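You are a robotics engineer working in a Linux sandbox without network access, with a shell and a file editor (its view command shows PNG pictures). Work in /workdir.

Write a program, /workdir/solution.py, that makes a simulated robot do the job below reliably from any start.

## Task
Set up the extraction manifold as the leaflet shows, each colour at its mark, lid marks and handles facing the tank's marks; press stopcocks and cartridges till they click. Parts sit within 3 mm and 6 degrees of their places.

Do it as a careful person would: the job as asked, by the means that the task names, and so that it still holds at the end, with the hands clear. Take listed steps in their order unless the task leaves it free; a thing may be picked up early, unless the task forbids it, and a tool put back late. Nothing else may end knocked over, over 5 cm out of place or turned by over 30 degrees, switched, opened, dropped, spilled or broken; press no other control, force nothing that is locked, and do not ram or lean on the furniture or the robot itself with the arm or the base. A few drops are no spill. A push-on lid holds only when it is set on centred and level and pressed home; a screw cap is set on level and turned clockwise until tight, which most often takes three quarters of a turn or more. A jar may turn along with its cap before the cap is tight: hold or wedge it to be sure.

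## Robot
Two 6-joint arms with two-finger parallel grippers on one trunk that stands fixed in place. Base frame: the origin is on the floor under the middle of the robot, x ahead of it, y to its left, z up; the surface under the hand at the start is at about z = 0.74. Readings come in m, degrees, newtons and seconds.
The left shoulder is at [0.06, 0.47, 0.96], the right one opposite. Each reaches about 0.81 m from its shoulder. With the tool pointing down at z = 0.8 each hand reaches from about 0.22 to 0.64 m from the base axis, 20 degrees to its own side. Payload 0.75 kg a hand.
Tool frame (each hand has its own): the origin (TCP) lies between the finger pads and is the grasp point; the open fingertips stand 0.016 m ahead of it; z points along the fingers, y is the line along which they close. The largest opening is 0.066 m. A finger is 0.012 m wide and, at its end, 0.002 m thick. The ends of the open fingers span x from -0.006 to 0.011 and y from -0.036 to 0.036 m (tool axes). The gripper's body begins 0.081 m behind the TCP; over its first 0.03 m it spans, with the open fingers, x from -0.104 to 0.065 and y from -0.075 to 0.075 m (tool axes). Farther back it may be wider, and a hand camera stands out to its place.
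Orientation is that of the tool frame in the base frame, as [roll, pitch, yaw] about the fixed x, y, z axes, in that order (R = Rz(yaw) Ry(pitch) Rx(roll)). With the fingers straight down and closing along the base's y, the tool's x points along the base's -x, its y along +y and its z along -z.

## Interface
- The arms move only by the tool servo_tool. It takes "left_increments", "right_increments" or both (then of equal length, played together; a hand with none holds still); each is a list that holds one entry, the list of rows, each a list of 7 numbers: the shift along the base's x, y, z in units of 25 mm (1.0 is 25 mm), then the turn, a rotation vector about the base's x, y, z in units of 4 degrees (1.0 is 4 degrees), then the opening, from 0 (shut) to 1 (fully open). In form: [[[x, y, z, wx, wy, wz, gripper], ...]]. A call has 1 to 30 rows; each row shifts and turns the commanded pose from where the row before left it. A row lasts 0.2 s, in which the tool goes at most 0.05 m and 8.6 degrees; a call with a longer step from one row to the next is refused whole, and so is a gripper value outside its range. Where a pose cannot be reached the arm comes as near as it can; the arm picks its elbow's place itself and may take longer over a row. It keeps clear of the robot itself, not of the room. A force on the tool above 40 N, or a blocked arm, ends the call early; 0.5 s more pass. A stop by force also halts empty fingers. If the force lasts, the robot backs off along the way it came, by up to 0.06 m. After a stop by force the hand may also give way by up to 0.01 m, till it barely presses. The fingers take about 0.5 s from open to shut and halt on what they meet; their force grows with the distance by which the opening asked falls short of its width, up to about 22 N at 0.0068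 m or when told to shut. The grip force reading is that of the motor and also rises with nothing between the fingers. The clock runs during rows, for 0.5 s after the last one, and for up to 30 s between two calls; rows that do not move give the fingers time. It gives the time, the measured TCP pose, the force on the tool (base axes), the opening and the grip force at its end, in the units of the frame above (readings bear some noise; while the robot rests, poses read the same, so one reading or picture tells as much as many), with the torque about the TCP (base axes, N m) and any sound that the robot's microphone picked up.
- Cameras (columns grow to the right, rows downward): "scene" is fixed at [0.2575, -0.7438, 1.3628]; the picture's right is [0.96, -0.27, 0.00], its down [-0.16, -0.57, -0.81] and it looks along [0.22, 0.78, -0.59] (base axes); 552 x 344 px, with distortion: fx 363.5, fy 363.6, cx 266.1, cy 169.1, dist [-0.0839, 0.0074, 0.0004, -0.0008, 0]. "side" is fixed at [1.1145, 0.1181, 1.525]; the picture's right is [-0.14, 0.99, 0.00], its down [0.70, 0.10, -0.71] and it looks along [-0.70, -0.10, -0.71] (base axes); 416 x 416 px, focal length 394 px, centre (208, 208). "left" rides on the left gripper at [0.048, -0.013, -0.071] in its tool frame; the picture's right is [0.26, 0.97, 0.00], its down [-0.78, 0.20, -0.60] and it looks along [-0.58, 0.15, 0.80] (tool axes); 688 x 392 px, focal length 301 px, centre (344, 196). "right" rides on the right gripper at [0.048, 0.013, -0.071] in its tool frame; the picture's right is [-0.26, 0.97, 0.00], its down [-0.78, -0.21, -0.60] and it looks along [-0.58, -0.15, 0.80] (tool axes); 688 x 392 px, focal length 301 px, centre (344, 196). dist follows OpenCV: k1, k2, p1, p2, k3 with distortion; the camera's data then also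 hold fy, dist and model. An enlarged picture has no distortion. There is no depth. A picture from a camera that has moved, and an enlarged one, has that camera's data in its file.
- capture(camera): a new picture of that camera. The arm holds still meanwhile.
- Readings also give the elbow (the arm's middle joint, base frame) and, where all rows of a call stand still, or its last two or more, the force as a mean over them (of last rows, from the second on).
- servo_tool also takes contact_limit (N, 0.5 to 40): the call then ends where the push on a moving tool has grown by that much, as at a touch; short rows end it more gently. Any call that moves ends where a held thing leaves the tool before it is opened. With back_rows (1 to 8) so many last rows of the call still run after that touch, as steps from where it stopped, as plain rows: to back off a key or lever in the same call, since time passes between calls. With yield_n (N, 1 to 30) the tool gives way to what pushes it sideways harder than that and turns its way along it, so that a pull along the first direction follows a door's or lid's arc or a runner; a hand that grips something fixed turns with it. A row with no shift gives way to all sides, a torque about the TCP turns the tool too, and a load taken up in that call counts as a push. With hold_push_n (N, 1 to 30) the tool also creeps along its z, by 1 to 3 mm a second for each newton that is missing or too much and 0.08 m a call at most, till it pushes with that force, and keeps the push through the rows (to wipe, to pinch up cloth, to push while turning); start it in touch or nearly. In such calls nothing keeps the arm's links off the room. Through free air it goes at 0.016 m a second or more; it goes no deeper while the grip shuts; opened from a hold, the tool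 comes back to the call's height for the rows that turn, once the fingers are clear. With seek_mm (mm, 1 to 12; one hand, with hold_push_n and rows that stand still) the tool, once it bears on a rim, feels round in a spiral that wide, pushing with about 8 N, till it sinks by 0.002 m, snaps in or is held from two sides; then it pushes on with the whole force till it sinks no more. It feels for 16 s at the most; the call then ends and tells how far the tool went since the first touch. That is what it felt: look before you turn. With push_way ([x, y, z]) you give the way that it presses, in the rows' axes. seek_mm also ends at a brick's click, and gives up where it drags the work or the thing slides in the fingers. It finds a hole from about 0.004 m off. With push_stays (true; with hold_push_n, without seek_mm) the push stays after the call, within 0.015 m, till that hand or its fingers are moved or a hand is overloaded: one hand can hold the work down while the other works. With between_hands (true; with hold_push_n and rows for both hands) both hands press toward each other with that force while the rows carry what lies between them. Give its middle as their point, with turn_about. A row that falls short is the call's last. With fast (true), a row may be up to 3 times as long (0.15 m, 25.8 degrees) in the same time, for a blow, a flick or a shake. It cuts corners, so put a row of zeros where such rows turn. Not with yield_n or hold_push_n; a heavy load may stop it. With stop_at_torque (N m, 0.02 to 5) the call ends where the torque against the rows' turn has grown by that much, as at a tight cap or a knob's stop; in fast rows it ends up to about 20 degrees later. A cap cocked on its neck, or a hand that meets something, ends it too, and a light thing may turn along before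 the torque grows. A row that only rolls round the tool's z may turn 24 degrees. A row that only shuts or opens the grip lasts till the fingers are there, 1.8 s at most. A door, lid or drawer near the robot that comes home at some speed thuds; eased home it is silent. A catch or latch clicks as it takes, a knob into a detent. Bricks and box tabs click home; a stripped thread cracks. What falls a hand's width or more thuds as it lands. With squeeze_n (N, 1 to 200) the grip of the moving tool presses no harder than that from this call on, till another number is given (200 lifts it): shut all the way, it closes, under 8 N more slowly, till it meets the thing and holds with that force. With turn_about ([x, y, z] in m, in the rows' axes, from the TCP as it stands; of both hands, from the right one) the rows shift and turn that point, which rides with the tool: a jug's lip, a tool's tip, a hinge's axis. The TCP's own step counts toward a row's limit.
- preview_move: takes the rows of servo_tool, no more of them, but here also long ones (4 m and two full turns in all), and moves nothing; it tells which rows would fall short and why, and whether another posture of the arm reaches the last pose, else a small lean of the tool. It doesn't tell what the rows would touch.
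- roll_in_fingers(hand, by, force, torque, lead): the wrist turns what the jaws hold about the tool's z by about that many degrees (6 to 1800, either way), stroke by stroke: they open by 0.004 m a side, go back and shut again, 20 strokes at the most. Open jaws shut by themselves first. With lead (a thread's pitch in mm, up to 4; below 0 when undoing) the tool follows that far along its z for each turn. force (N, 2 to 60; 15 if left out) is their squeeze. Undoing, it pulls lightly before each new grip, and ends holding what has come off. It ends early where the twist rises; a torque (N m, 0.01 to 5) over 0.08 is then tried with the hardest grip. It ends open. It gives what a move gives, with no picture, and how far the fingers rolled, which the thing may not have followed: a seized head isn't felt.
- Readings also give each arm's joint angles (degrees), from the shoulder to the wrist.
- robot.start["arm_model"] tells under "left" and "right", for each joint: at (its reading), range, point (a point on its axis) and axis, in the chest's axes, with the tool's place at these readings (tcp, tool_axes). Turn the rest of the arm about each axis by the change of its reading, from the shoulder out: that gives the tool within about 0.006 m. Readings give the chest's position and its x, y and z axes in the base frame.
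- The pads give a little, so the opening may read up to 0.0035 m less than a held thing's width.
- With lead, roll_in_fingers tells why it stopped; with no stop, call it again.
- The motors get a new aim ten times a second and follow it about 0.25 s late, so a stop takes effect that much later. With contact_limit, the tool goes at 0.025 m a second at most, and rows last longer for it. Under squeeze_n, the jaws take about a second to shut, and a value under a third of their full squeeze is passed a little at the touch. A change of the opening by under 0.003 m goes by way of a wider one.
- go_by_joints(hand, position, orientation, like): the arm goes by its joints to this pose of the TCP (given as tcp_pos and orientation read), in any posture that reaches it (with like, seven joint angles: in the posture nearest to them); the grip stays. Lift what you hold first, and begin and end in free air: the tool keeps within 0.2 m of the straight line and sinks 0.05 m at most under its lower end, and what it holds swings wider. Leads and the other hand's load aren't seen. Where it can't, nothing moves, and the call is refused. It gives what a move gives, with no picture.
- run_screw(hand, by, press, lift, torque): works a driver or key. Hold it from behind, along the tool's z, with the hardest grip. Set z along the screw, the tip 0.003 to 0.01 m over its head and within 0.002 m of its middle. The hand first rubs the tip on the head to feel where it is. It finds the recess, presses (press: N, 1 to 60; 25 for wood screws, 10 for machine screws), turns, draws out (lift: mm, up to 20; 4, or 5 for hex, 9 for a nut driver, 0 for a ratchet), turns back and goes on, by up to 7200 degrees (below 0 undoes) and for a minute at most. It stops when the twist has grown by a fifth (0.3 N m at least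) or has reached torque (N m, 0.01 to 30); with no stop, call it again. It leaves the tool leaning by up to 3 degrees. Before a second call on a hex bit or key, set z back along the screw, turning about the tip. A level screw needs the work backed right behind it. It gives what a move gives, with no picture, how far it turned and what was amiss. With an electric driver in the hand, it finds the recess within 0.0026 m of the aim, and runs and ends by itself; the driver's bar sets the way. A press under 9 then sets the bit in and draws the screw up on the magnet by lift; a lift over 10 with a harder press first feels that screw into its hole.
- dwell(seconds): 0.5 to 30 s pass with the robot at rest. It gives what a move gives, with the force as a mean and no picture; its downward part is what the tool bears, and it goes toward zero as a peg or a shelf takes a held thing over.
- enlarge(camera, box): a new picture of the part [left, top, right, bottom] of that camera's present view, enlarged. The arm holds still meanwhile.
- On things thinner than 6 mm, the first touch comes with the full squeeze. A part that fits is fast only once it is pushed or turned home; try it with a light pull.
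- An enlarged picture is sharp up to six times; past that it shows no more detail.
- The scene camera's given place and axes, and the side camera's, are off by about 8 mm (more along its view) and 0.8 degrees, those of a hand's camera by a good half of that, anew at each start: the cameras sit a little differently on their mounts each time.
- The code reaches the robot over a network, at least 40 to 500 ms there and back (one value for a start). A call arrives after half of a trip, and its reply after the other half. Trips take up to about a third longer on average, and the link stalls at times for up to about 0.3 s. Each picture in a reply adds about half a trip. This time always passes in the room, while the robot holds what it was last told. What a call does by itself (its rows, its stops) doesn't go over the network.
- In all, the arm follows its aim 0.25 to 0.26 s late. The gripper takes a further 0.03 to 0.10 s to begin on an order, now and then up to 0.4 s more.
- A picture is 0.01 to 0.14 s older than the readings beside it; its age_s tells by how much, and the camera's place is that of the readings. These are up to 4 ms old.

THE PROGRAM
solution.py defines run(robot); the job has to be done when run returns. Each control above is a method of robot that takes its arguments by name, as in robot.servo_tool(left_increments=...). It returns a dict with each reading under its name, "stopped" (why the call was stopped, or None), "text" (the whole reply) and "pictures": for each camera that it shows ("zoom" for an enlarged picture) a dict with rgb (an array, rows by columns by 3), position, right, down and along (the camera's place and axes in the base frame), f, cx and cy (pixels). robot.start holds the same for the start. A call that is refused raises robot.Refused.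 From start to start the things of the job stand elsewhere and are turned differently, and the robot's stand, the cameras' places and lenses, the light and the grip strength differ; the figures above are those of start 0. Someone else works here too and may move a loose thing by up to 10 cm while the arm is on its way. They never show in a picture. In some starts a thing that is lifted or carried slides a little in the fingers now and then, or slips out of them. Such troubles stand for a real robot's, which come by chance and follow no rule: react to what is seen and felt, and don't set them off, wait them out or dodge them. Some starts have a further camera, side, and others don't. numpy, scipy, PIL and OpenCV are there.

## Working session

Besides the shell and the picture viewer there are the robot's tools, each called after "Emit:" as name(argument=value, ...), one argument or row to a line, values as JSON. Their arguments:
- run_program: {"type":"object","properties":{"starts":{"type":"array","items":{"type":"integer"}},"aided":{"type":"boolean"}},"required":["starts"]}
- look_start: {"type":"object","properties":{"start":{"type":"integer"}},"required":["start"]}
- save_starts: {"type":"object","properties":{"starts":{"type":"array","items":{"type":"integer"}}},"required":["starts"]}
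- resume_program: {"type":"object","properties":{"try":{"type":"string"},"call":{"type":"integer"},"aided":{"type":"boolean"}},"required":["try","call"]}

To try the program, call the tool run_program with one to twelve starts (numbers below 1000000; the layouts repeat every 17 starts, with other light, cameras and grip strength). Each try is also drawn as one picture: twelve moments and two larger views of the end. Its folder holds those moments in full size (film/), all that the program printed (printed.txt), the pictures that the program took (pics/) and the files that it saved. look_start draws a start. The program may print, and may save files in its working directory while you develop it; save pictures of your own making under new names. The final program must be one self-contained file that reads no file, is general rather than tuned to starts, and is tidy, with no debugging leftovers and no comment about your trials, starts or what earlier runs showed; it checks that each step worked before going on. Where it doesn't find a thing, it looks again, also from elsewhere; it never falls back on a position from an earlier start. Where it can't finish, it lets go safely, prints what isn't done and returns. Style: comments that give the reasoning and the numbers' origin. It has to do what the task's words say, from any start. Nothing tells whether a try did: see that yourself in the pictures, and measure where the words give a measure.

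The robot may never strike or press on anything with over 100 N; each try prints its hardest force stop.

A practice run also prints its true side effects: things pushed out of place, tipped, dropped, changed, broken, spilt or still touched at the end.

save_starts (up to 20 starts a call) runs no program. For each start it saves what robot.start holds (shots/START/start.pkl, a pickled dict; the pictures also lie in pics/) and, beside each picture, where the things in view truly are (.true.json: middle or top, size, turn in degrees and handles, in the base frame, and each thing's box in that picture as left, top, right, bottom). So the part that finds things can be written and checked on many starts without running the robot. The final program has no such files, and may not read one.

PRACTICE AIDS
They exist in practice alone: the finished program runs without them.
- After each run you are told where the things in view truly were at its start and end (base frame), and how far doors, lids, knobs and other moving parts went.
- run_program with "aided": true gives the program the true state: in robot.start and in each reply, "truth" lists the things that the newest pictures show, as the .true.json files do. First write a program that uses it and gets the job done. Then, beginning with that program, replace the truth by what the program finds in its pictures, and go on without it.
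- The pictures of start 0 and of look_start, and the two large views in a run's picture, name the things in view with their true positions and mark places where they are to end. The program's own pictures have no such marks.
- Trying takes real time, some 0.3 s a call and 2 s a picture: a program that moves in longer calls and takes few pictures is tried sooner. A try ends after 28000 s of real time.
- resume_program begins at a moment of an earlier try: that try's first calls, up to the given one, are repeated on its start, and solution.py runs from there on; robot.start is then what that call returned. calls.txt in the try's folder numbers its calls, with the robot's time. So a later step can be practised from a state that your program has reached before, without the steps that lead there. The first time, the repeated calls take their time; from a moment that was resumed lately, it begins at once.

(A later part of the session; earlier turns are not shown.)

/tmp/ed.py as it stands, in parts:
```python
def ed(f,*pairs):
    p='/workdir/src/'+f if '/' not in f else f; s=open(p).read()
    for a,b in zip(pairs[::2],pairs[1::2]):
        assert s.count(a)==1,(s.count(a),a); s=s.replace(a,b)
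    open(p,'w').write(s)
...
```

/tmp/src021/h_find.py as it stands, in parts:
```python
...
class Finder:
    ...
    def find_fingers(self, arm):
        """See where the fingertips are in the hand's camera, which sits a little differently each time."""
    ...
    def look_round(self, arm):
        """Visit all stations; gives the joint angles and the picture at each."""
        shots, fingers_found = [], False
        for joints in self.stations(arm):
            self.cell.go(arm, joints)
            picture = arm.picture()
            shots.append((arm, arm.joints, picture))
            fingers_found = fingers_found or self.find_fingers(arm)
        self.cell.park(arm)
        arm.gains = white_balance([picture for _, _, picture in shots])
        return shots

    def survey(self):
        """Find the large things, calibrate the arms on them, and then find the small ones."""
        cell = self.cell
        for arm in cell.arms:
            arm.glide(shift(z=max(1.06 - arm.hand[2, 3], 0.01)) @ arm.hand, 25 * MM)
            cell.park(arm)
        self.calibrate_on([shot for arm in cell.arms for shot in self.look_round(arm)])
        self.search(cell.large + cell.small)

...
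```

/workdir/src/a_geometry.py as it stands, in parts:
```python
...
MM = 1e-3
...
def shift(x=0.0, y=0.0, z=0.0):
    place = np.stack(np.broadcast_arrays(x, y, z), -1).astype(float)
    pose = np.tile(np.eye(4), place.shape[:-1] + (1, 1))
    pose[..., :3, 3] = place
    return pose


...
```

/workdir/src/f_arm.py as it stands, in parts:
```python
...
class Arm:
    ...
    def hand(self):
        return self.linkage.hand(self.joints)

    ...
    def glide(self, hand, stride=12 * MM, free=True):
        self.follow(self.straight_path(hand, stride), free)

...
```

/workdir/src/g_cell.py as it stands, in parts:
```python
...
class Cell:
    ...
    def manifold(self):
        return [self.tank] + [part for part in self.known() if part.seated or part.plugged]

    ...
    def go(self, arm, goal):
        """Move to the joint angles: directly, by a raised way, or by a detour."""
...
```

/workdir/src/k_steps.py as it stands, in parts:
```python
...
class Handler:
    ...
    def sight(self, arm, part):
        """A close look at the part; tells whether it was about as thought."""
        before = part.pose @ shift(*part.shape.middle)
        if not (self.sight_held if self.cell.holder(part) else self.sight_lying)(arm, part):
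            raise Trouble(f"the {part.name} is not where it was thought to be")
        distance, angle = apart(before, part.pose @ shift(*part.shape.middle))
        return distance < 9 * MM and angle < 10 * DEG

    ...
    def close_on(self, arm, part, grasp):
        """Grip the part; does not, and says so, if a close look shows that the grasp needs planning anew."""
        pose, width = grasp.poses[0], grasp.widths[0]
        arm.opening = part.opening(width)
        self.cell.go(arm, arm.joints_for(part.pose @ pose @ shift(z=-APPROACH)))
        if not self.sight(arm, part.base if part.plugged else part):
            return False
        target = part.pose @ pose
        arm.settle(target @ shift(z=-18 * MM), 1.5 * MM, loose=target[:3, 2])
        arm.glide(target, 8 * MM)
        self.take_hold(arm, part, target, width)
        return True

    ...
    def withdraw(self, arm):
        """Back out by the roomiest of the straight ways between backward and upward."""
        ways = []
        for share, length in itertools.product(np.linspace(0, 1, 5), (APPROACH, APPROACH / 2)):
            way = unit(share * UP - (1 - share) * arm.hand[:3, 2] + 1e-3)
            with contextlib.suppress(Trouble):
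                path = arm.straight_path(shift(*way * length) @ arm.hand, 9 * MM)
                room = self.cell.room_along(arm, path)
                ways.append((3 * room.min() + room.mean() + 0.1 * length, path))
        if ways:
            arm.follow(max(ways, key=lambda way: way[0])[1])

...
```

```bash
cd /workdir/dev; python3 - <<'E'
from ed import *
ed('k_steps.py','''        if not self.sight(arm, part.base if part.plugged else part):
            return False''','''        covered = self.cell.lid.seated and part in self.cell.manifold()
        if not self.sight(arm, self.cell.lid if covered else part):
            return False''')
E
cat ed.py; cat dbg.py; export OPENBLAS_NUM_THREADS=1;  FAIL=0.02 timeout 550 python3 smoke.py 3 12 2>&1 | tail -40
```

```text
def ed(f,*pairs):
    p='/workdir/src/'+f if '/' not in f else f; s=open(p).read()
    for a,b in zip(pairs[::2],pairs[1::2]):
        assert s.count(a)==1,(s.count(a),a); s=s.replace(a,b)
    open(p,'w').write(s)
def between(f,a,b,new):
    p='/workdir/src/'+f if '/' not in f else f; s=open(p).read(); assert s.count(a)==1,(s.count(a),a); i=s.index(a); j=s.index(b,i+1) if b else len(s)
    open(p,'w').write(s[:i]+new+s[j:])
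# ---- development wrapper: logging only ----
import sys, os, pickle, time, traceback, re
cv2.setNumThreads(1)
np.set_printoptions(precision=1, suppress=True, linewidth=200)
U6 = np.array([MM] * 3 + [DEG] * 3)
START = int(os.getcwd().split('start')[-1].split('_')[0]) if '_start' in os.getcwd() else 0
DBG = dict(t=0, n=0, truth={}, calls=0, pics=0, cell=None)
LOG = open('log.txt', 'w') if '_start' in os.getcwd() else None
def _gs(g):
    G = g.poses[0]; return f"({G[0,3]*1e3:.0f},z{G[2,3]*1e3:.0f} l{angle_between(G[:3,2],-UP)/DEG:.0f}{'^' if G[2,0]>.01 else ''})"
Plan.__repr__ = lambda p: f"{p.cost:.1f}" + (p.arm.side[0].upper() + _gs(p.grasp) + (_gs(p.next_grasp) if p.next_grasp else '') if p.arm else '')
def note(*a):
    print(f"{DBG['t']:.0f}s c{DBG['calls']}", *[f'{x:.1f}' if isinstance(x, float) else re.sub(r'\[ +', '[', re.sub(' +', ' ', str(x))) for x in a], file=LOG, flush=True)
def _key(n):
    w = n.split(); return ' '.join(w[-2:]) if 'board' in n else (w[0] + ' ' + w[-1] if w[0] in COLOURS.values() else w[-1])
def true_of(thing, fresh=False):
    t = DBG['truth'].get(thing.name)
    if t is None or (fresh and t['call'] != DBG['lastpic']): return None
    return shift(*t['centre']) @ turn(2, t['yaw'] * DEG) @ turn(0, t.get('tilt', 0) * DEG) @ shift(*-thing.shape.middle)
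class Spy:
    def __init__(s, r):
        s.r = r; s.start = r.start; s.Refused = r.Refused; s.take(r.start, True)
    def take(s, r, pic):
        DBG['t'] = r.get('time', DBG['t'])
        if pic:
            DBG['lastpic'] = DBG['calls']
            for t in r.get('truth', []): DBG['truth'][_key(t['name'])] = dict(t, call=DBG['calls'])
    def __getattr__(s, n):
        def f(**k):
            r = getattr(s.r, n)(**k); DBG['calls'] += 1; DBG['pics'] += bool(r.get('pictures')); s.take(r, bool(r.get('pictures')))
            odd = [l for l in r['text'].split('\n') if not re.match(r'(time|left|right|chest|stops so|stopped in)', l)] if not r.get('pictures') else []
            if odd or r['stopped']: note('TEXT', odd, r['stopped'])
            return r
        return f
def overlay(view, items, text):
    im = np.clip(view.image, 0, 255).astype(np.uint8)[:, :, ::-1].copy()
    if not hasattr(view, 'n'): DBG['n'] += 1; view.n = DBG['n']; view.drawn = {}; view.fits = []
    shape, pose, col = items[0]; view.drawn[shape] = Outline(view, shape, pose).pixels, text
    for (px, _), col in zip(view.drawn.values(), [(255, 0, 255), (255, 255, 0), (0, 128, 255)] * 9):
        for u in px: cv2.circle(im, tuple((u * 8).astype(int)), 10, col, -1, cv2.LINE_AA, 3)
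    for c, w in (((0, 0, 0), 3), ((0, 255, 255), 1)): cv2.putText(im, f"{view.n} " + ', '.join(t for _, t in view.drawn.values()), (3, im.shape[0] - 6), 0, .7, c, w)
    cv2.imwrite(f"v{view.n:03d}.jpg", im)
    return f"v{view.n}"
def versus(thing, pose):
    T = true_of(thing)
    if T is None: return ''
    t = DBG['truth'][thing.name]
    return f"err {(carry(pose, thing.shape.middle) - t['centre']) / MM} tilt {angle_between(pose[:3, 2], UP) / DEG:.1f}/{t.get('tilt', 0)} yaw {heading(pose[:3, 0]) / DEG:.1f}/{t['yaw']}"
def keep(cell, view, thing, **more):
    view.fits.append(dict(pose=view.pose, name=thing.name, before=thing.pose, things={t.name: t.pose for t in cell.known() if not t.lost}, **more))
    pickle.dump(dict(rgb=cv2.imencode('.png', view.rgb)[1] if len(view.fits) == 1 else view.png, f=view.focal, c=view.centre + .5, gains=view.gains, side=view.arm.side, fits=view.fits,
                     hands=[(x.gap, x.hand) for x in (view.arm, cell.other(view.arm))], truth=dict(DBG['truth']), **view.fits[-1]), open(f"v{view.n:03d}.pkl", 'wb'))
    if len(view.fits) == 1: view.png = pickle.load(open(f"v{view.n:03d}.pkl", 'rb'))['rgb']
_fit = Cell.fit
def fit_(self, view, thing, *a, **k):
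    f = _fit(self, view, thing, *a, **k)
    if sys._getframe(1).f_code.co_name in ('calibrate_on', 'scan'): return f
    n = overlay(view, [(thing.shape, f.pose, (255, 0, 255))], f'{thing.name} {f.merit:.2f}')
    note(n, view.arm.side[0], thing.name, f'm{f.merit:.2f} n{f.count}', step_between(thing.pose, f.pose) / U6, versus(thing, f.pose))
    keep(self, view, thing, fit=f.pose, args=a, kw=k)
    return f
if LOG: Cell.fit = fit_
_rests = Finder.try_rests
def rests_(self, view, part, pixel, ground):
    f = _rests(view, part, pixel, ground)
    if f.merit > .3:
        n = overlay(view, [(part.shape, f.pose, (255, 0, 255))], f'{part.name} {f.merit:.2f}'); keep(self.cell, view, part, fit=f.pose, pixel=pixel, ground=ground)
        note(n, 'rests', part.name, f'm{f.merit:.2f} n{f.count}', versus(part, f.pose))
    return f
if LOG: Finder.try_rests = rests_
_place = Cell.place
def place_(self, thing, pose, **k):
    if thing.lost: note('FOUND', thing.name, versus(thing, pose))
    _place(self, thing, pose, **k)
if LOG: Cell.place = place_
_cal = Finder.calibrate_on
def cal_(self, shots):
    pickle.dump(dict(shots=[(a.side, q, p) for a, q, p in shots], arms={a.side: (a.linkage.lens, a.gains, a.joints) for a in self.cell.arms}, truth=dict(DBG['truth'])), open('shots.pkl', 'wb'))
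    t = time.process_time(); _cal(self, shots); note('calibrated', time.process_time() - t, [a.linkage.errors[:6] / DEG for a in self.cell.arms])
if LOG: Finder.calibrate_on = cal_
_settle = Arm.settle
def settle(self, hand, *a, **k):
    c = DBG['calls']; r = _settle(self, hand, *a, **k); note('settle', self.side, DBG['calls'] - c, step_between(hand, self.hand) / U6); return r
Arm.settle = settle
_grip = Arm.grip
def grip(self, o, *a, **k):
    h = self.hand; _grip(self, o, *a, **k); note('grip', self.side, o / MM, self.gap / MM, step_between(h, self.hand)[:3] / MM)
Arm.grip = grip

def truly(part):
    P, B = true_of(part), true_of(part.base)
    if P is None or B is None: return ''
    if B[:3, 0] @ part.base.pose[:3, 0] < 0: B = B @ turn(2, np.pi)
    return f"truly {(carry(inverse(B @ part.seat), carry(P, part.shape.middle)) - part.shape.middle) / MM} tilt {DBG['truth'][part.name].get('tilt')} yaw {wrapped(heading(P[:3, 0]) - heading(B[:3, 0])) / DEG:.0f}"
_send = Arm.send
MOV = open('moves.pkl', 'wb') if LOG else None
_read = Arm.read
def read(self, r):
    _read(self, r); self.wrench = np.r_[r[self.side + "_wrist_force"], r[self.side + '_wrist_torque']]; self.squeeze = r[self.side + '_grasp_force']
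Arm.read = read
def send(self, aims, **k):
    q0, a0 = self.joints, self.aim
    try: _send(self, aims, **k)
    finally: pickle.dump(dict(call=DBG['calls'], side=self.side, q0=q0, q=self.joints, a0=a0, aims=np.array(aims), w=self.wrench, load=self.load and self.load.name, gap=self.gap, sq=self.squeeze), MOV); MOV.flush()
Arm.send = send
blue tube: random
blue stopcock: random
blue stopcock: random
green cartridge: random
The manifold is set up.
3 [278, 174] 27
Stopped: the right arm does not reach
Not done: the rack is not in its place; the red tube is not in its place; the yellow tube is not in its place; the green tube is not in its place; the blue tube is not in its place; the lid is not in its place; the red stopcock is not in its place; the yellow stopcock is not in its place; the green stopcock is not in its place; the blue stopcock is not in its place; the red cartridge is not in its place; the yellow cartridge is not in its place; the green cartridge is not in its place; the blue cartridge is not in its place
12 [2, 0] 0
```

```bash
cd /workdir/dev; python3 - <<'E'
from ed import *
ed('h_find.py','''            self.cell.go(arm, joints)
            picture = arm.picture()
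            shots.append((arm, arm.joints, picture))
            fingers_found = fingers_found or self.find_fingers(arm)
''','''            with contextlib.suppress(Trouble):
                self.cell.go(arm, joints)
                picture = arm.picture()
                shots.append((arm, arm.joints, picture))
                fingers_found = fingers_found or self.find_fingers(arm)
''','''            arm.glide(shift(z=max(1.06 - arm.hand[2, 3], 0.01)) @ arm.hand, 25 * MM)
''','''            with contextlib.suppress(Trouble):
                arm.glide(shift(z=max(1.06 - arm.hand[2, 3], 0.01)) @ arm.hand, 25 * MM)
''')
E
cd /workdir; echo "MAXCALLS=1100" > /tmp/opt.py; ./mk.sh dev/dbg.py dev/aid3.py /tmp/opt.py; cp -r src /tmp/src022; df -h /workdir | tail -1
```

```text
/dev/vda        252G  4.8G   77G   6% /
```

Emit:
run_program(
  starts=[1,2,3,10,12,14,15,5,8,11],
  aided=true,
)

```text
start 1: the program ran to its end; ended at 1447 s after 736 calls; force stops 0; side effects: none; picture: runs/022_start1/film.png
truly, at the start (base frame, m): glass manifold tank middle [0.475, -0.016, 0.795], turned -77.0 degrees; white tube rack middle [0.425, 0.3, 0.793], turned -90.0 degrees; manifold lid middle [0.507, 0.3, 0.768], turned -90.0 degrees; red collection tube middle [0.35, 0.274, 0.789], turned -90.0 degrees; yellow collection tube middle [0.35, 0.378, 0.789], turned -90.0 degrees; green collection tube middle [0.35, 0.222, 0.789], turned -90.0 degrees; blue collection tube middle [0.35, 0.326, 0.789], turned -90.0 degrees; red stopcock middle [0.298, -0.365, 0.75], turned -105.0 degrees; red extraction cartridge middle [0.55, -0.309, 0.749], turned 164.0 degrees; yellow stopcock middle [0.612, -0.103, 0.75], turned 145.0 degrees; yellow extraction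 cartridge middle [0.496, -0.404, 0.756], turned -162.0 degrees; green stopcock middle [0.454, -0.275, 0.757], turned 96.0 degrees; green extraction cartridge middle [0.319, -0.084, 0.749], turned 146.0 degrees; blue stopcock middle [0.259, -0.334, 0.75], turned -126.0 degrees; blue extraction cartridge middle [0.339, 0.013, 0.749], turned -162.0 degrees; manifold tube board middle [0.425, 0.3, 0.756], turned -90.0 degrees
truly, at the end (base frame, m): glass manifold tank middle [0.475, -0.016, 0.795], turned -77.0 degrees; white tube rack middle [0.473, -0.001, 0.801], turned -77.0 degrees; manifold lid middle [0.471, -0.002, 0.848], turned -77.0 degrees; red stopcock middle [0.454, 0.056, 0.877], turned -77.0 degrees; red extraction cartridge middle [0.458, 0.057, 0.921], turned -66.0 degrees; yellow stopcock middle [0.463, 0.017, 0.877], turned -77.0 degrees; yellow extraction cartridge middle [0.467, 0.018, 0.921], turned 19.0 degrees; green stopcock middle [0.472, -0.022, 0.877], turned -75.0 degrees; green extraction cartridge middle [0.476, -0.022, 0.921], turned 85.0 degrees; blue stopcock middle [0.481, -0.061, 0.877], turned -78.0 degrees; blue extraction cartridge middle [0.484, -0.06, 0.921], turned 84.0 degrees; manifold cartridge board middle [0.427, -0.315, 0.759], turned -95.0 degrees; manifold tube board middle [0.425, 0.3, 0.756], turned -90.0 degrees
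seated 14 missing 0 736 280 2324 139 331

start 2: the program ran to its end; ended at 1057 s after 640 calls; force stops 1, the hardest at 42 N; side effects: none; picture: runs/022_start2/film.png
truly, at the start (base frame, m): glass manifold tank middle [0.51, -0.06, 0.795], turned -94.0 degrees; white tube rack middle [0.326, 0.319, 0.79], turned -86.0 degrees; manifold lid middle [0.557, 0.25, 0.768], turned -90.0 degrees; red collection tube middle [0.4, 0.224, 0.789], turned -90.0 degrees; yellow collection tube middle [0.4, 0.328, 0.789], turned -90.0 degrees; green collection tube middle [0.4, 0.172, 0.789], turned -90.0 degrees; blue collection tube middle [0.4, 0.276, 0.789], turned -90.0 degrees; red stopcock middle [0.297, -0.219, 0.75], turned -119.0 degrees; red extraction cartridge middle [0.607, -0.314, 0.749], turned -1.0 degrees; yellow stopcock middle [0.419, -0.061, 0.75], turned 61.0 degrees; yellow extraction cartridge middle [0.49, -0.267, 0.757], turned 126.0 degrees; green stopcock middle [0.295, -0.36, 0.75], turned -62.0 degrees; green extraction cartridge middle [0.582, -0.361, 0.752], turned -92.0 degrees; blue stopcock middle [0.603, -0.041, 0.75], turned -159.0 degrees; blue extraction cartridge middle [0.326, -0.299, 0.749], turned 45.0 degrees; manifold cartridge board middle [0.476, -0.352, 0.759], turned -92.0 degrees
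truly, at the end (base frame, m): glass manifold tank middle [0.486, -0.052, 0.795], turned -110.0 degrees; white tube rack middle [0.492, -0.036, 0.801], turned 70.0 degrees; manifold lid middle [0.491, -0.037, 0.848], turned -110.0 degrees; red stopcock middle [0.508, 0.021, 0.877], turned -109.0 degrees; red extraction cartridge middle [0.607, -0.314, 0.749], turned -1.0 degrees; yellow stopcock middle [0.494, -0.017, 0.877], turned -109.0 degrees; yellow extraction cartridge middle [0.49, -0.267, 0.757], turned 126.0 degrees; green stopcock middle [0.481, -0.054, 0.877], turned -110.0 degrees; green extraction cartridge middle [0.582, -0.361, 0.752], turned -92.0 degrees; blue stopcock middle [0.603, -0.041, 0.75], turned -159.0 degrees; blue extraction cartridge middle [0.326, -0.299, 0.749], turned 45.0 degrees; manifold tube board middle [0.475, 0.25, 0.756], turned -90.0 degrees
seated 9 missing 0 640 229 1701 114 324

start 3: the program ran to its end; ended at 2336 s after 1144 calls; force stops 0; side effects: none; picture: runs/022_start3/film.png
truly, at the start (base frame, m): glass manifold tank middle [0.57, -0.05, 0.795], turned -90.0 degrees; white tube rack middle [0.449, 0.02, 0.789], turned -79.0 degrees; manifold lid middle [0.607, 0.25, 0.768], turned -90.0 degrees; red collection tube middle [0.45, 0.224, 0.789], turned -90.0 degrees; yellow collection tube middle [0.45, 0.328, 0.789], turned -90.0 degrees; green collection tube middle [0.45, 0.172, 0.789], turned -90.0 degrees; blue collection tube middle [0.45, 0.276, 0.789], turned -90.0 degrees; red stopcock middle [0.52, -0.48, 0.75], turned -11.0 degrees; red extraction cartridge middle [0.69, -0.156, 0.749], turned -166.0 degrees; yellow stopcock middle [0.568, -0.507, 0.75], turned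 -51.0 degrees; yellow extraction cartridge middle [0.407, -0.305, 0.749], turned -133.0 degrees; green stopcock middle [0.639, -0.453, 0.75], turned -90.0 degrees; green extraction cartridge middle [0.606, -0.249, 0.756], turned 27.0 degrees; blue stopcock middle [0.628, -0.388, 0.747], turned 138.0 degrees; blue extraction cartridge middle [0.426, -0.438, 0.749], turned -169.0 degrees; manifold tube board middle [0.525, 0.25, 0.756], turned -90.0 degrees
truly, at the end (base frame, m): glass manifold tank middle [0.548, -0.043, 0.795], turned -93.0 degrees; white tube rack middle [0.548, -0.028, 0.801], turned -93.0 degrees; manifold lid middle [0.55, -0.027, 0.848], turned -93.0 degrees; blue collection tube middle [0.544, -0.088, 0.801], turned -158.0 degrees; red stopcock middle [0.549, 0.033, 0.877], turned -93.0 degrees; red extraction cartridge middle [0.553, 0.033, 0.921], turned 141.0 degrees; yellow stopcock middle [0.547, -0.007, 0.877], turned -93.0 degrees; yellow extraction cartridge middle [0.551, -0.007, 0.921], turned 149.0 degrees; green stopcock middle [0.545, -0.046, 0.877], turned -97.0 degrees; green extraction cartridge middle [0.548, -0.047, 0.921], turned 89.0 degrees; blue stopcock middle [0.543, -0.087, 0.877], turned -92.0 degrees; blue extraction cartridge middle [0.548, -0.086, 0.921], turned -136.0 degrees; manifold cartridge board middle [0.523, -0.36, 0.759], turned -90.0 degrees; extraction manifold leaflet middle [0.836, -0.058, 0.873], turned -86.0 degrees; manifold tube board middle [0.525, 0.25, 0.756], turned -90.0 degrees
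seated 13 missing 0 1144 357 3891 206 327

start 10: the program ran to its end; ended at 752 s after 372 calls; force stops 0; side effects: none; picture: runs/022_start10/film.png
truly, at the start (base frame, m): glass manifold tank middle [0.361, 0.04, 0.795], turned -68.0 degrees; white tube rack middle [0.375, 0.35, 0.793], turned -90.0 degrees; manifold lid middle [0.457, 0.35, 0.768], turned -90.0 degrees; red collection tube middle [0.3, 0.324, 0.789], turned -90.0 degrees; yellow collection tube middle [0.3, 0.428, 0.789], turned -90.0 degrees; green collection tube middle [0.3, 0.272, 0.789], turned -90.0 degrees; blue collection tube middle [0.3, 0.376, 0.789], turned -90.0 degrees; red stopcock middle [0.52, -0.276, 0.75], turned 3.0 degrees; red extraction cartridge middle [0.303, -0.424, 0.749], turned -123.0 degrees; yellow stopcock middle [0.307, -0.194, 0.757], turned 112.0 degrees; yellow extraction cartridge middle [0.529, -0.399, 0.749], turned 18.0 degrees; green stopcock middle [0.371, -0.36, 0.757], turned 32.0 degrees; green extraction cartridge middle [0.358, -0.406, 0.749], turned 84.0 degrees; blue stopcock middle [0.283, -0.123, 0.747], turned 88.0 degrees; blue extraction cartridge middle [0.495, 0.091, 0.749], turned 9.0 degrees; manifold tube board middle [0.375, 0.35, 0.756], turned -90.0 degrees
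truly, at the end (base frame, m): glass manifold tank middle [0.361, 0.04, 0.795], turned -68.0 degrees; white tube rack middle [0.356, 0.051, 0.844], turned -68.0 degrees; manifold lid middle [0.457, 0.35, 0.768], turned -90.0 degrees; red collection tube middle [0.3, 0.324, 0.789], turned -90.0 degrees; yellow collection tube middle [0.3, 0.428, 0.789], turned -90.0 degrees; green collection tube middle [0.3, 0.272, 0.789], turned -90.0 degrees; blue collection tube middle [0.3, 0.376, 0.789], turned -90.0 degrees; red stopcock middle [0.52, -0.276, 0.75], turned 3.0 degrees; red extraction cartridge middle [0.303, -0.424, 0.749], turned -123.0 degrees; yellow stopcock middle [0.307, -0.194, 0.757], turned 112.0 degrees; yellow extraction cartridge middle [0.529, -0.399, 0.749], turned 18.0 degrees; green stopcock middle [0.371, -0.36, 0.757], turned 32.0 degrees; green extraction cartridge middle [0.358, -0.406, 0.749], turned 84.0 degrees; blue stopcock middle [0.283, -0.123, 0.747], turned 88.0 degrees; blue extraction cartridge middle [0.495, 0.091, 0.749], turned 9.0 degrees; manifold cartridge board middle [0.375, -0.26, 0.759], turned -90.0 degrees
seated 0 missing 0 372 178 990 108 343

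start 12: the program ran to its end; ended at 2291 s after 1244 calls; force stops 0; side effects: spe cartridge yellow on the floor; picture: runs/022_start12/film.png
truly, at the start (base frame, m): glass manifold tank middle [0.465, 0.041, 0.795], turned 107.0 degrees; white tube rack middle [0.416, 0.383, 0.793], turned 97.0 degrees; manifold lid middle [0.507, 0.35, 0.768], turned -90.0 degrees; red collection tube middle [0.35, 0.324, 0.789], turned -90.0 degrees; yellow collection tube middle [0.35, 0.428, 0.789], turned -90.0 degrees; green collection tube middle [0.35, 0.272, 0.789], turned -90.0 degrees; blue collection tube middle [0.35, 0.376, 0.789], turned -90.0 degrees; red stopcock middle [0.322, -0.309, 0.747], turned 122.0 degrees; red extraction cartridge middle [0.559, -0.351, 0.749], turned 23.0 degrees; yellow stopcock middle [0.281, 0.064, 0.75], turned -174.0 degrees; yellow extraction cartridge middle [0.383, -0.404, 0.749], turned 55.0 degrees; green stopcock middle [0.427, -0.254, 0.757], turned 31.0 degrees; green extraction cartridge middle [0.34, -0.035, 0.749], turned 77.0 degrees; blue stopcock middle [0.321, -0.209, 0.747], turned 10.0 degrees; blue extraction cartridge middle [0.321, -0.378, 0.749], turned 7.0 degrees; manifold tube board middle [0.425, 0.35, 0.756], turned -90.0 degrees
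truly, at the end (base frame, m): glass manifold tank middle [0.465, 0.041, 0.795], turned 107.0 degrees; white tube rack middle [0.468, 0.025, 0.801], turned 107.0 degrees; manifold lid middle [0.469, 0.024, 0.848], turned 107.0 degrees; red collection tube middle [0.486, -0.033, 0.801], turned -53.0 degrees; yellow collection tube middle [0.473, 0.006, 0.801], turned -123.0 degrees; green collection tube middle [0.461, 0.044, 0.801], turned -63.0 degrees; blue collection tube middle [0.449, 0.083, 0.801], turned -82.0 degrees; red stopcock middle [0.49, -0.032, 0.877], turned 108.0 degrees; red extraction cartridge middle [0.486, -0.033, 0.921], turned 124.0 degrees; yellow stopcock middle [0.437, 0.448, 0.758], turned 42.0 degrees; green stopcock middle [0.467, 0.045, 0.877], turned 107.0 degrees; green extraction cartridge middle [0.34, -0.035, 0.749], turned 77.0 degrees; blue stopcock middle [0.455, 0.083, 0.877], turned 108.0 degrees; blue extraction cartridge middle [0.321, -0.378, 0.749], turned 7.0 degrees; manifold tube board middle [0.425, 0.35, 0.756], turned -90.0 degrees; manifold cartridge board middle [0.425, -0.261, 0.759], turned -90.0 degrees
seated 10 missing 0 1244 437 3752 273 339

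start 14: the program ran to its end; ended at 822 s after 411 calls; force stops 0; side effects: none; picture: runs/022_start14/film.png
truly, at the start (base frame, m): glass manifold tank middle [0.555, -0.031, 0.795], turned -86.0 degrees; white tube rack middle [0.475, 0.3, 0.793], turned -90.0 degrees; manifold lid middle [0.336, 0.034, 0.76], turned 94.0 degrees; red collection tube middle [0.4, 0.274, 0.789], turned -90.0 degrees; yellow collection tube middle [0.4, 0.378, 0.789], turned -90.0 degrees; green collection tube middle [0.4, 0.222, 0.789], turned -90.0 degrees; blue collection tube middle [0.4, 0.326, 0.789], turned -90.0 degrees; red stopcock middle [0.402, -0.25, 0.757], turned -3.0 degrees; red extraction cartridge middle [0.367, -0.15, 0.749], turned 135.0 degrees; yellow stopcock middle [0.453, -0.071, 0.75], turned 76.0 degrees; yellow extraction cartridge middle [0.335, -0.239, 0.749], turned -1.0 degrees; green stopcock middle [0.577, -0.409, 0.75], turned -65.0 degrees; green extraction cartridge middle [0.431, -0.458, 0.749], turned 79.0 degrees; blue stopcock middle [0.388, 0.009, 0.75], turned -129.0 degrees; blue extraction cartridge middle [0.59, -0.343, 0.749], turned 178.0 degrees; manifold tube board middle [0.475, 0.3, 0.756], turned -90.0 degrees
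truly, at the end (base frame, m): glass manifold tank middle [0.555, -0.031, 0.795], turned -86.0 degrees; white tube rack middle [0.554, -0.016, 0.801], turned -87.0 degrees; manifold lid middle [0.47, 0.456, 0.765], turned 153.0 degrees; red collection tube middle [0.55, 0.045, 0.801], turned 21.0 degrees; yellow collection tube middle [0.554, 0.004, 0.801], turned -42.0 degrees; green collection tube middle [0.555, -0.036, 0.801], turned 18.0 degrees; blue collection tube middle [0.557, -0.075, 0.801], turned 178.0 degrees; red stopcock middle [0.402, -0.25, 0.757], turned -3.0 degrees; red extraction cartridge middle [0.367, -0.15, 0.749], turned 135.0 degrees; yellow stopcock middle [0.453, -0.071, 0.75], turned 76.0 degrees; yellow extraction cartridge middle [0.335, -0.239, 0.749], turned -1.0 degrees; green stopcock middle [0.577, -0.409, 0.75], turned -65.0 degrees; green extraction cartridge middle [0.431, -0.458, 0.749], turned 79.0 degrees; blue stopcock middle [0.388, 0.009, 0.75], turned -129.0 degrees; blue extraction cartridge middle [0.59, -0.343, 0.749], turned 178.0 degrees; manifold tube board middle [0.475, 0.3, 0.756], turned -90.0 degrees
seated 5 missing 0 411 145 1271 84 331

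start 15: the program ran to its end; ended at 1182 s after 716 calls; force stops 0; side effects: none; picture: runs/022_start15/film.png
truly, at the start (base frame, m): glass manifold tank middle [0.573, -0.065, 0.795], turned 88.0 degrees; white tube rack middle [0.467, 0.262, 0.793], turned 87.0 degrees; manifold lid middle [0.557, 0.25, 0.768], turned -90.0 degrees; red collection tube middle [0.4, 0.224, 0.789], turned -90.0 degrees; yellow collection tube middle [0.4, 0.328, 0.789], turned -90.0 degrees; green collection tube middle [0.4, 0.172, 0.789], turned -90.0 degrees; blue collection tube middle [0.4, 0.276, 0.789], turned -90.0 degrees; red stopcock middle [0.571, -0.405, 0.757], turned 58.0 degrees; red extraction cartridge middle [0.455, -0.079, 0.749], turned 88.0 degrees; yellow stopcock middle [0.337, -0.226, 0.75], turned 171.0 degrees; yellow extraction cartridge middle [0.54, -0.457, 0.756], turned -161.0 degrees; green stopcock middle [0.665, -0.357, 0.75], turned 69.0 degrees; green extraction cartridge middle [0.376, -0.291, 0.749], turned -168.0 degrees; blue stopcock middle [0.39, -0.111, 0.75], turned -7.0 degrees; blue extraction cartridge middle [0.467, -0.494, 0.752], turned 136.0 degrees; manifold tube board middle [0.475, 0.25, 0.756], turned -90.0 degrees
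truly, at the end (base frame, m): glass manifold tank middle [0.573, -0.065, 0.795], turned 88.0 degrees; white tube rack middle [0.572, -0.079, 0.801], turned 87.0 degrees; manifold lid middle [0.285, -0.349, 0.76], turned -89.0 degrees; red collection tube middle [0.569, -0.139, 0.801], turned 60.0 degrees; yellow collection tube middle [0.571, -0.098, 0.801], turned -122.0 degrees; green collection tube middle [0.573, -0.059, 0.801], turned -155.0 degrees; blue collection tube middle [0.575, -0.019, 0.801], turned 169.0 degrees; red stopcock middle [0.571, -0.405, 0.757], turned 58.0 degrees; red extraction cartridge middle [0.455, -0.079, 0.749], turned 88.0 degrees; yellow stopcock middle [0.337, -0.226, 0.75], turned 171.0 degrees; yellow extraction cartridge middle [0.54, -0.457, 0.756], turned -161.0 degrees; green stopcock middle [0.665, -0.357, 0.75], turned 69.0 degrees; green extraction cartridge middle [0.376, -0.291, 0.749], turned -167.0 degrees; blue stopcock middle [0.39, -0.111, 0.75], turned -7.0 degrees; manifold cartridge board middle [0.506, -0.357, 0.759], turned -85.0 degrees; manifold tube board middle [0.475, 0.25, 0.756], turned -90.0 degrees
seated 5 missing 0 716 406 2006 108 334

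start 5: the program ran to its end; ended at 2124 s after 1153 calls; force stops 0; side effects: none; picture: runs/022_start5/film.png
truly, at the start (base frame, m): glass manifold tank middle [0.586, 0.041, 0.795], turned -97.0 degrees; white tube rack middle [0.525, 0.35, 0.793], turned -90.0 degrees; manifold lid middle [0.607, 0.35, 0.768], turned -90.0 degrees; red collection tube middle [0.45, 0.324, 0.789], turned -90.0 degrees; yellow collection tube middle [0.45, 0.428, 0.789], turned -90.0 degrees; green collection tube middle [0.45, 0.272, 0.789], turned -90.0 degrees; blue collection tube middle [0.45, 0.376, 0.789], turned -90.0 degrees; red stopcock middle [0.623, -0.385, 0.75], turned -129.0 degrees; red extraction cartridge middle [0.644, -0.291, 0.749], turned 96.0 degrees; yellow stopcock middle [0.62, -0.223, 0.751], turned -59.0 degrees; yellow extraction cartridge middle [0.628, -0.144, 0.749], turned 43.0 degrees; green stopcock middle [0.408, -0.043, 0.75], turned -161.0 degrees; green extraction cartridge middle [0.631, -0.329, 0.752], turned -118.0 degrees; blue stopcock middle [0.363, -0.328, 0.75], turned -39.0 degrees; blue extraction cartridge middle [0.455, -0.104, 0.749], turned -64.0 degrees; manifold cartridge board middle [0.521, -0.258, 0.759], turned -90.0 degrees
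truly, at the end (base frame, m): glass manifold tank middle [0.57, 0.035, 0.795], turned -80.0 degrees; white tube rack middle [0.566, 0.052, 0.801], turned -81.0 degrees; manifold lid middle [0.567, 0.051, 0.848], turned -79.0 degrees; red stopcock middle [0.553, 0.109, 0.877], turned -79.0 degrees; red extraction cartridge middle [0.556, 0.11, 0.921], turned -26.0 degrees; yellow stopcock middle [0.562, 0.067, 0.877], turned -25.0 degrees; yellow extraction cartridge middle [0.675, 0.142, 0.749], turned 114.0 degrees; green stopcock middle [0.567, 0.031, 0.877], turned -78.0 degrees; green extraction cartridge middle [0.837, -0.443, 0.748], turned 162.0 degrees; blue extraction cartridge middle [0.578, -0.008, 0.921], turned 154.0 degrees; manifold cartridge board middle [0.52, -0.258, 0.759], turned -90.0 degrees; manifold tube board middle [0.525, 0.35, 0.756], turned -90.0 degrees
seated 12 missing 0 1153 486 3135 220 335

start 8: the program ran to its end; ended at 1629 s after 920 calls; force stops 2, the hardest at 40 N; side effects: none; picture: runs/022_start8/film.png
truly, at the start (base frame, m): glass manifold tank middle [0.429, -0.098, 0.795], turned -21.0 degrees; white tube rack middle [0.475, 0.25, 0.793], turned -90.0 degrees; manifold lid middle [0.557, 0.25, 0.768], turned -90.0 degrees; red collection tube middle [0.4, 0.224, 0.789], turned -90.0 degrees; yellow collection tube middle [0.4, 0.328, 0.789], turned -90.0 degrees; green collection tube middle [0.4, 0.172, 0.789], turned -90.0 degrees; blue collection tube middle [0.4, 0.276, 0.789], turned -90.0 degrees; red stopcock middle [0.458, -0.493, 0.75], turned 104.0 degrees; red extraction cartridge middle [0.492, -0.408, 0.757], turned 16.0 degrees; yellow stopcock middle [0.405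, -0.386, 0.757], turned 144.0 degrees; yellow extraction cartridge middle [0.59, -0.28, 0.749], turned -155.0 degrees; green stopcock middle [0.491, -0.512, 0.75], turned -25.0 degrees; green extraction cartridge middle [0.621, -0.32, 0.749], turned 105.0 degrees; blue stopcock middle [0.377, -0.439, 0.75], turned 146.0 degrees; blue extraction cartridge middle [0.327, -0.238, 0.749], turned 6.0 degrees; manifold tube board middle [0.475, 0.25, 0.756], turned -90.0 degrees
truly, at the end (base frame, m): glass manifold tank middle [0.429, -0.098, 0.795], turned -21.0 degrees; white tube rack middle [0.413, -0.091, 0.801], turned 158.0 degrees; manifold lid middle [0.413, -0.092, 0.848], turned -21.0 degrees; red collection tube middle [0.357, -0.069, 0.801], turned -125.0 degrees; yellow collection tube middle [0.394, -0.084, 0.801], turned -95.0 degrees; green collection tube middle [0.431, -0.099, 0.801], turned -85.0 degrees; blue collection tube middle [0.468, -0.113, 0.801], turned -87.0 degrees; red stopcock middle [0.356, -0.074, 0.877], turned -20.0 degrees; red extraction cartridge middle [0.357, -0.071, 0.921], turned 56.0 degrees; yellow stopcock middle [0.393, -0.089, 0.877], turned -20.0 degrees; yellow extraction cartridge middle [0.394, -0.085, 0.921], turned -129.0 degrees; green stopcock middle [0.43, -0.103, 0.877], turned -22.0 degrees; green extraction cartridge middle [0.431, -0.099, 0.921], turned -175.0 degrees; blue stopcock middle [0.467, -0.118, 0.877], turned -20.0 degrees; blue extraction cartridge middle [0.468, -0.113, 0.921], turned 132.0 degrees; manifold cartridge board middle [0.475, -0.36, 0.759], turned -90.0 degrees
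seated 14 missing 0 920 317 2919 189 331

start 11: the program ran to its end; ended at 2420 s after 1220 calls; force stops 0; side effects: spe cartridge green on the floor; picture: runs/022_start11/film.png
truly, at the start (base frame, m): glass manifold tank middle [0.612, 0.096, 0.795], turned -84.0 degrees; white tube rack middle [0.525, 0.4, 0.793], turned -90.0 degrees; manifold lid middle [0.607, 0.4, 0.768], turned -90.0 degrees; red collection tube middle [0.45, 0.374, 0.789], turned -90.0 degrees; yellow collection tube middle [0.45, 0.478, 0.789], turned -90.0 degrees; green collection tube middle [0.45, 0.322, 0.789], turned -90.0 degrees; blue collection tube middle [0.45, 0.426, 0.789], turned -90.0 degrees; red stopcock middle [0.651, -0.206, 0.75], turned 115.0 degrees; red extraction cartridge middle [0.53, -0.272, 0.757], turned 150.0 degrees; yellow stopcock middle [0.433, -0.362, 0.75], turned 52.0 degrees; yellow extraction cartridge middle [0.396, -0.094, 0.749], turned -144.0 degrees; green stopcock middle [0.474, 0.144, 0.75], turned 11.0 degrees; green extraction cartridge middle [0.581, -0.348, 0.749], turned -66.0 degrees; blue stopcock middle [0.703, -0.26, 0.75], turned 91.0 degrees; blue extraction cartridge middle [0.644, -0.089, 0.749], turned -120.0 degrees; manifold cartridge board middle [0.525, -0.21, 0.759], turned -90.0 degrees
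truly, at the end (base frame, m): glass manifold tank middle [0.612, 0.096, 0.795], turned -84.0 degrees; white tube rack middle [0.608, 0.112, 0.801], turned -85.0 degrees; manifold lid middle [0.609, 0.113, 0.848], turned -84.0 degrees; red collection tube middle [0.602, 0.172, 0.801], turned -82.0 degrees; yellow collection tube middle [0.607, 0.132, 0.801], turned -125.0 degrees; red stopcock middle [0.599, 0.172, 0.877], turned -84.0 degrees; red extraction cartridge middle [0.603, 0.172, 0.921], turned -149.0 degrees; yellow stopcock middle [0.603, 0.132, 0.877], turned -85.0 degrees; yellow extraction cartridge middle [0.607, 0.133, 0.921], turned 34.0 degrees; green extraction cartridge middle [0.285, 0.04, 0.009], turned -8.0 degrees; blue stopcock middle [0.611, 0.053, 0.877], turned -83.0 degrees; blue extraction cartridge middle [0.644, -0.089, 0.749], turned -120.0 degrees; manifold tube board middle [0.525, 0.4, 0.756], turned -90.0 degrees
seated 11 missing 0 1220 353 3694 281 335
```

```bash
cd /workdir; cat tr.py; cat lg.sh; python3 tr.py 022
```

```text
import sys,glob,re,collections
for d in sorted(glob.glob(f'/workdir/runs/{sys.argv[1]}_start*'),key=lambda d:int(d.split('start')[1])):
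    if len(sys.argv)>2 and d.split('start')[1] not in sys.argv[2:]: continue
    out=[]; cur=None
    for l in open(d+'/log.txt'):
        w=l.split()
        if len(w)<3: continue
        if w[2]=='INSTALL': c0=int(w[1][1:]); cur=''.join(x[0] for x in w[3:]) if len(w)>4 else w[3]; T=collections.Counter()
        if w[2]=='TROUBLE' and cur: T[re.sub(r'the |red |yellow |green |blue |thought to be|is ','',' '.join(w[3:]))[:34]]+=1
        if w[2]=='TEXT' and cur and ('pop' in l or 'thud' in l): T['POP' if 'pop' in l else 'THUD']+=1
        if w[2]=='RESULT': out.append(f"{cur}{'' if 'True' in l else '!'} {int(w[1][1:])-c0}"+(f"@{c0}"+str(dict(T)).replace("'",'') if T else ''))
        if 'Traceback' in l: out.append('CRASH')
    print(d.split('start')[1],'|',', '.join(out))
#!/bin/bash
# lg.sh run from to [v]  : log lines between call numbers
awk -v a=$2 -v b=$3 -v v=${4:-0} '{c=substr($2,2)+0; if(c>=a&&c<=b&&(v||$3!~/^v[0-9]/)) {$1=""; print}}' /workdir/runs/$1/log.txt | sed 's/ yaw [-0-9./]*//; s/ zmax [-0-9.]*//' | cut -c2-150
1 | rack 60, rt 35, yt 36, gt 27, bt 33, lid 28, rs 48, ys 65@357{POP: 2}, gs 59, bs 45, rc 48, yc 49, gc 49, bc 59
2 | rack 34, rt 56, yt 38, gt 70, bt 50, lid 32, rs 58, ys 51, gs 50, bs! 81@529{right arm was stopped: stopped in : 1, there no way to take stopcock to i: 5, None: 1}, bs! 14@610{there no way to take stopcock to i: 6, None: 1}, bs! 14@624{there no way to take stopcock to i: 6, None: 1}
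3 | rack 56, rt 32, yt 59, gt 41, bt 48, lid 36, rs 62, ys 58, gs 67@449{POP: 1}, bs 94@516{THUD: 1, right arm was stopped: stopped in : 1}, rc! 68@610{there no way to take cartridge to : 6, None: 1}, yc 44, gc 39, bc 53@761{POP: 1}, rc 102@814{POP: 2, right arm was stopped: stopped in : 1}, bc 81@916{POP: 1}, gc 44, yc 23, bc 78@1064{POP: 3}
5 | rack 70, rt 41, yt 48, gt 30, bt 36, lid 61, rs 51, ys 71, gs 70, bs 73, rc 49, yc! 91@683{THUD: 1, cartridge has slipped in fingers: 1, there no way to take cartridge to : 5, None: 1}, gc! 58@774{POP: 1, stopcock has come out: 1, None: 1}, gs 98, bc 40, yc! 14@970{there no way to take cartridge to : 6, None: 1}, gc! 167@984{cartridge not where it was : 1, None: 1}
8 | rack 52, rt 34, yt 35, gt 36, bt 56, lid 65@319{left arm was stopped: stopped in r: 2}, rs 57, ys 62, gs 56, bs 57, rc 47, yc 67, gc 132, bc 54
10 | rack! 113@78{left arm was stopped: stopped in r: 1, rack not where it was : 3, fingers missed rack: 2, None: 1}, rack! 106@191{rack not where it was : 5, fingers missed rack: 1, None: 1}, rack! 72@297{fingers missed rack: 4, rack not where it was : 2, None: 1}
11 | rack 65, rt 30, yt 92, gt 30, bt 86, lid 32, rs 50, ys 52, gs 67, bs 48, rc 46, yc 60, gc! 54@745{POP: 1, stopcock has come out: 1, None: 1, THUD: 1}, gs! 212@799{stopcock not where it was : 1, None: 1}, gs! 206@1011{None: 1, THUD: 1}
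12 | rack 145@94{tank not where it was: 3}, rt 33, yt 38, gt 31, bt 35, lid 56, rs 65, ys 79, gs 39, bs 74, rc 52, yc! 61@741{POP: 1, stopcock has come out: 1, None: 1, THUD: 2}, ys! 239@802{None: 1}, ys! 200@1041{None: 1}
14 | rack 81@87{rack not where it was : 1}, rt 32, yt 33, gt 32, bt 80, lid! 36@345{left arm was stopped: stopped in r: 1, there no way to take lid to its pl: 5, None: 1}, lid! 14@381{there no way to take lid to its pl: 6, None: 1}, lid! 14@395{there no way to take lid to its pl: 6, None: 1}
15 | rack 48, rt 43, yt 73, gt 28, bt 32, lid! 117@298{tank not where it was: 1, None: 1}, lid! 149@415{tank not where it was: 1, None: 1}, lid! 149@564{tank not where it was: 1, None: 1}
```

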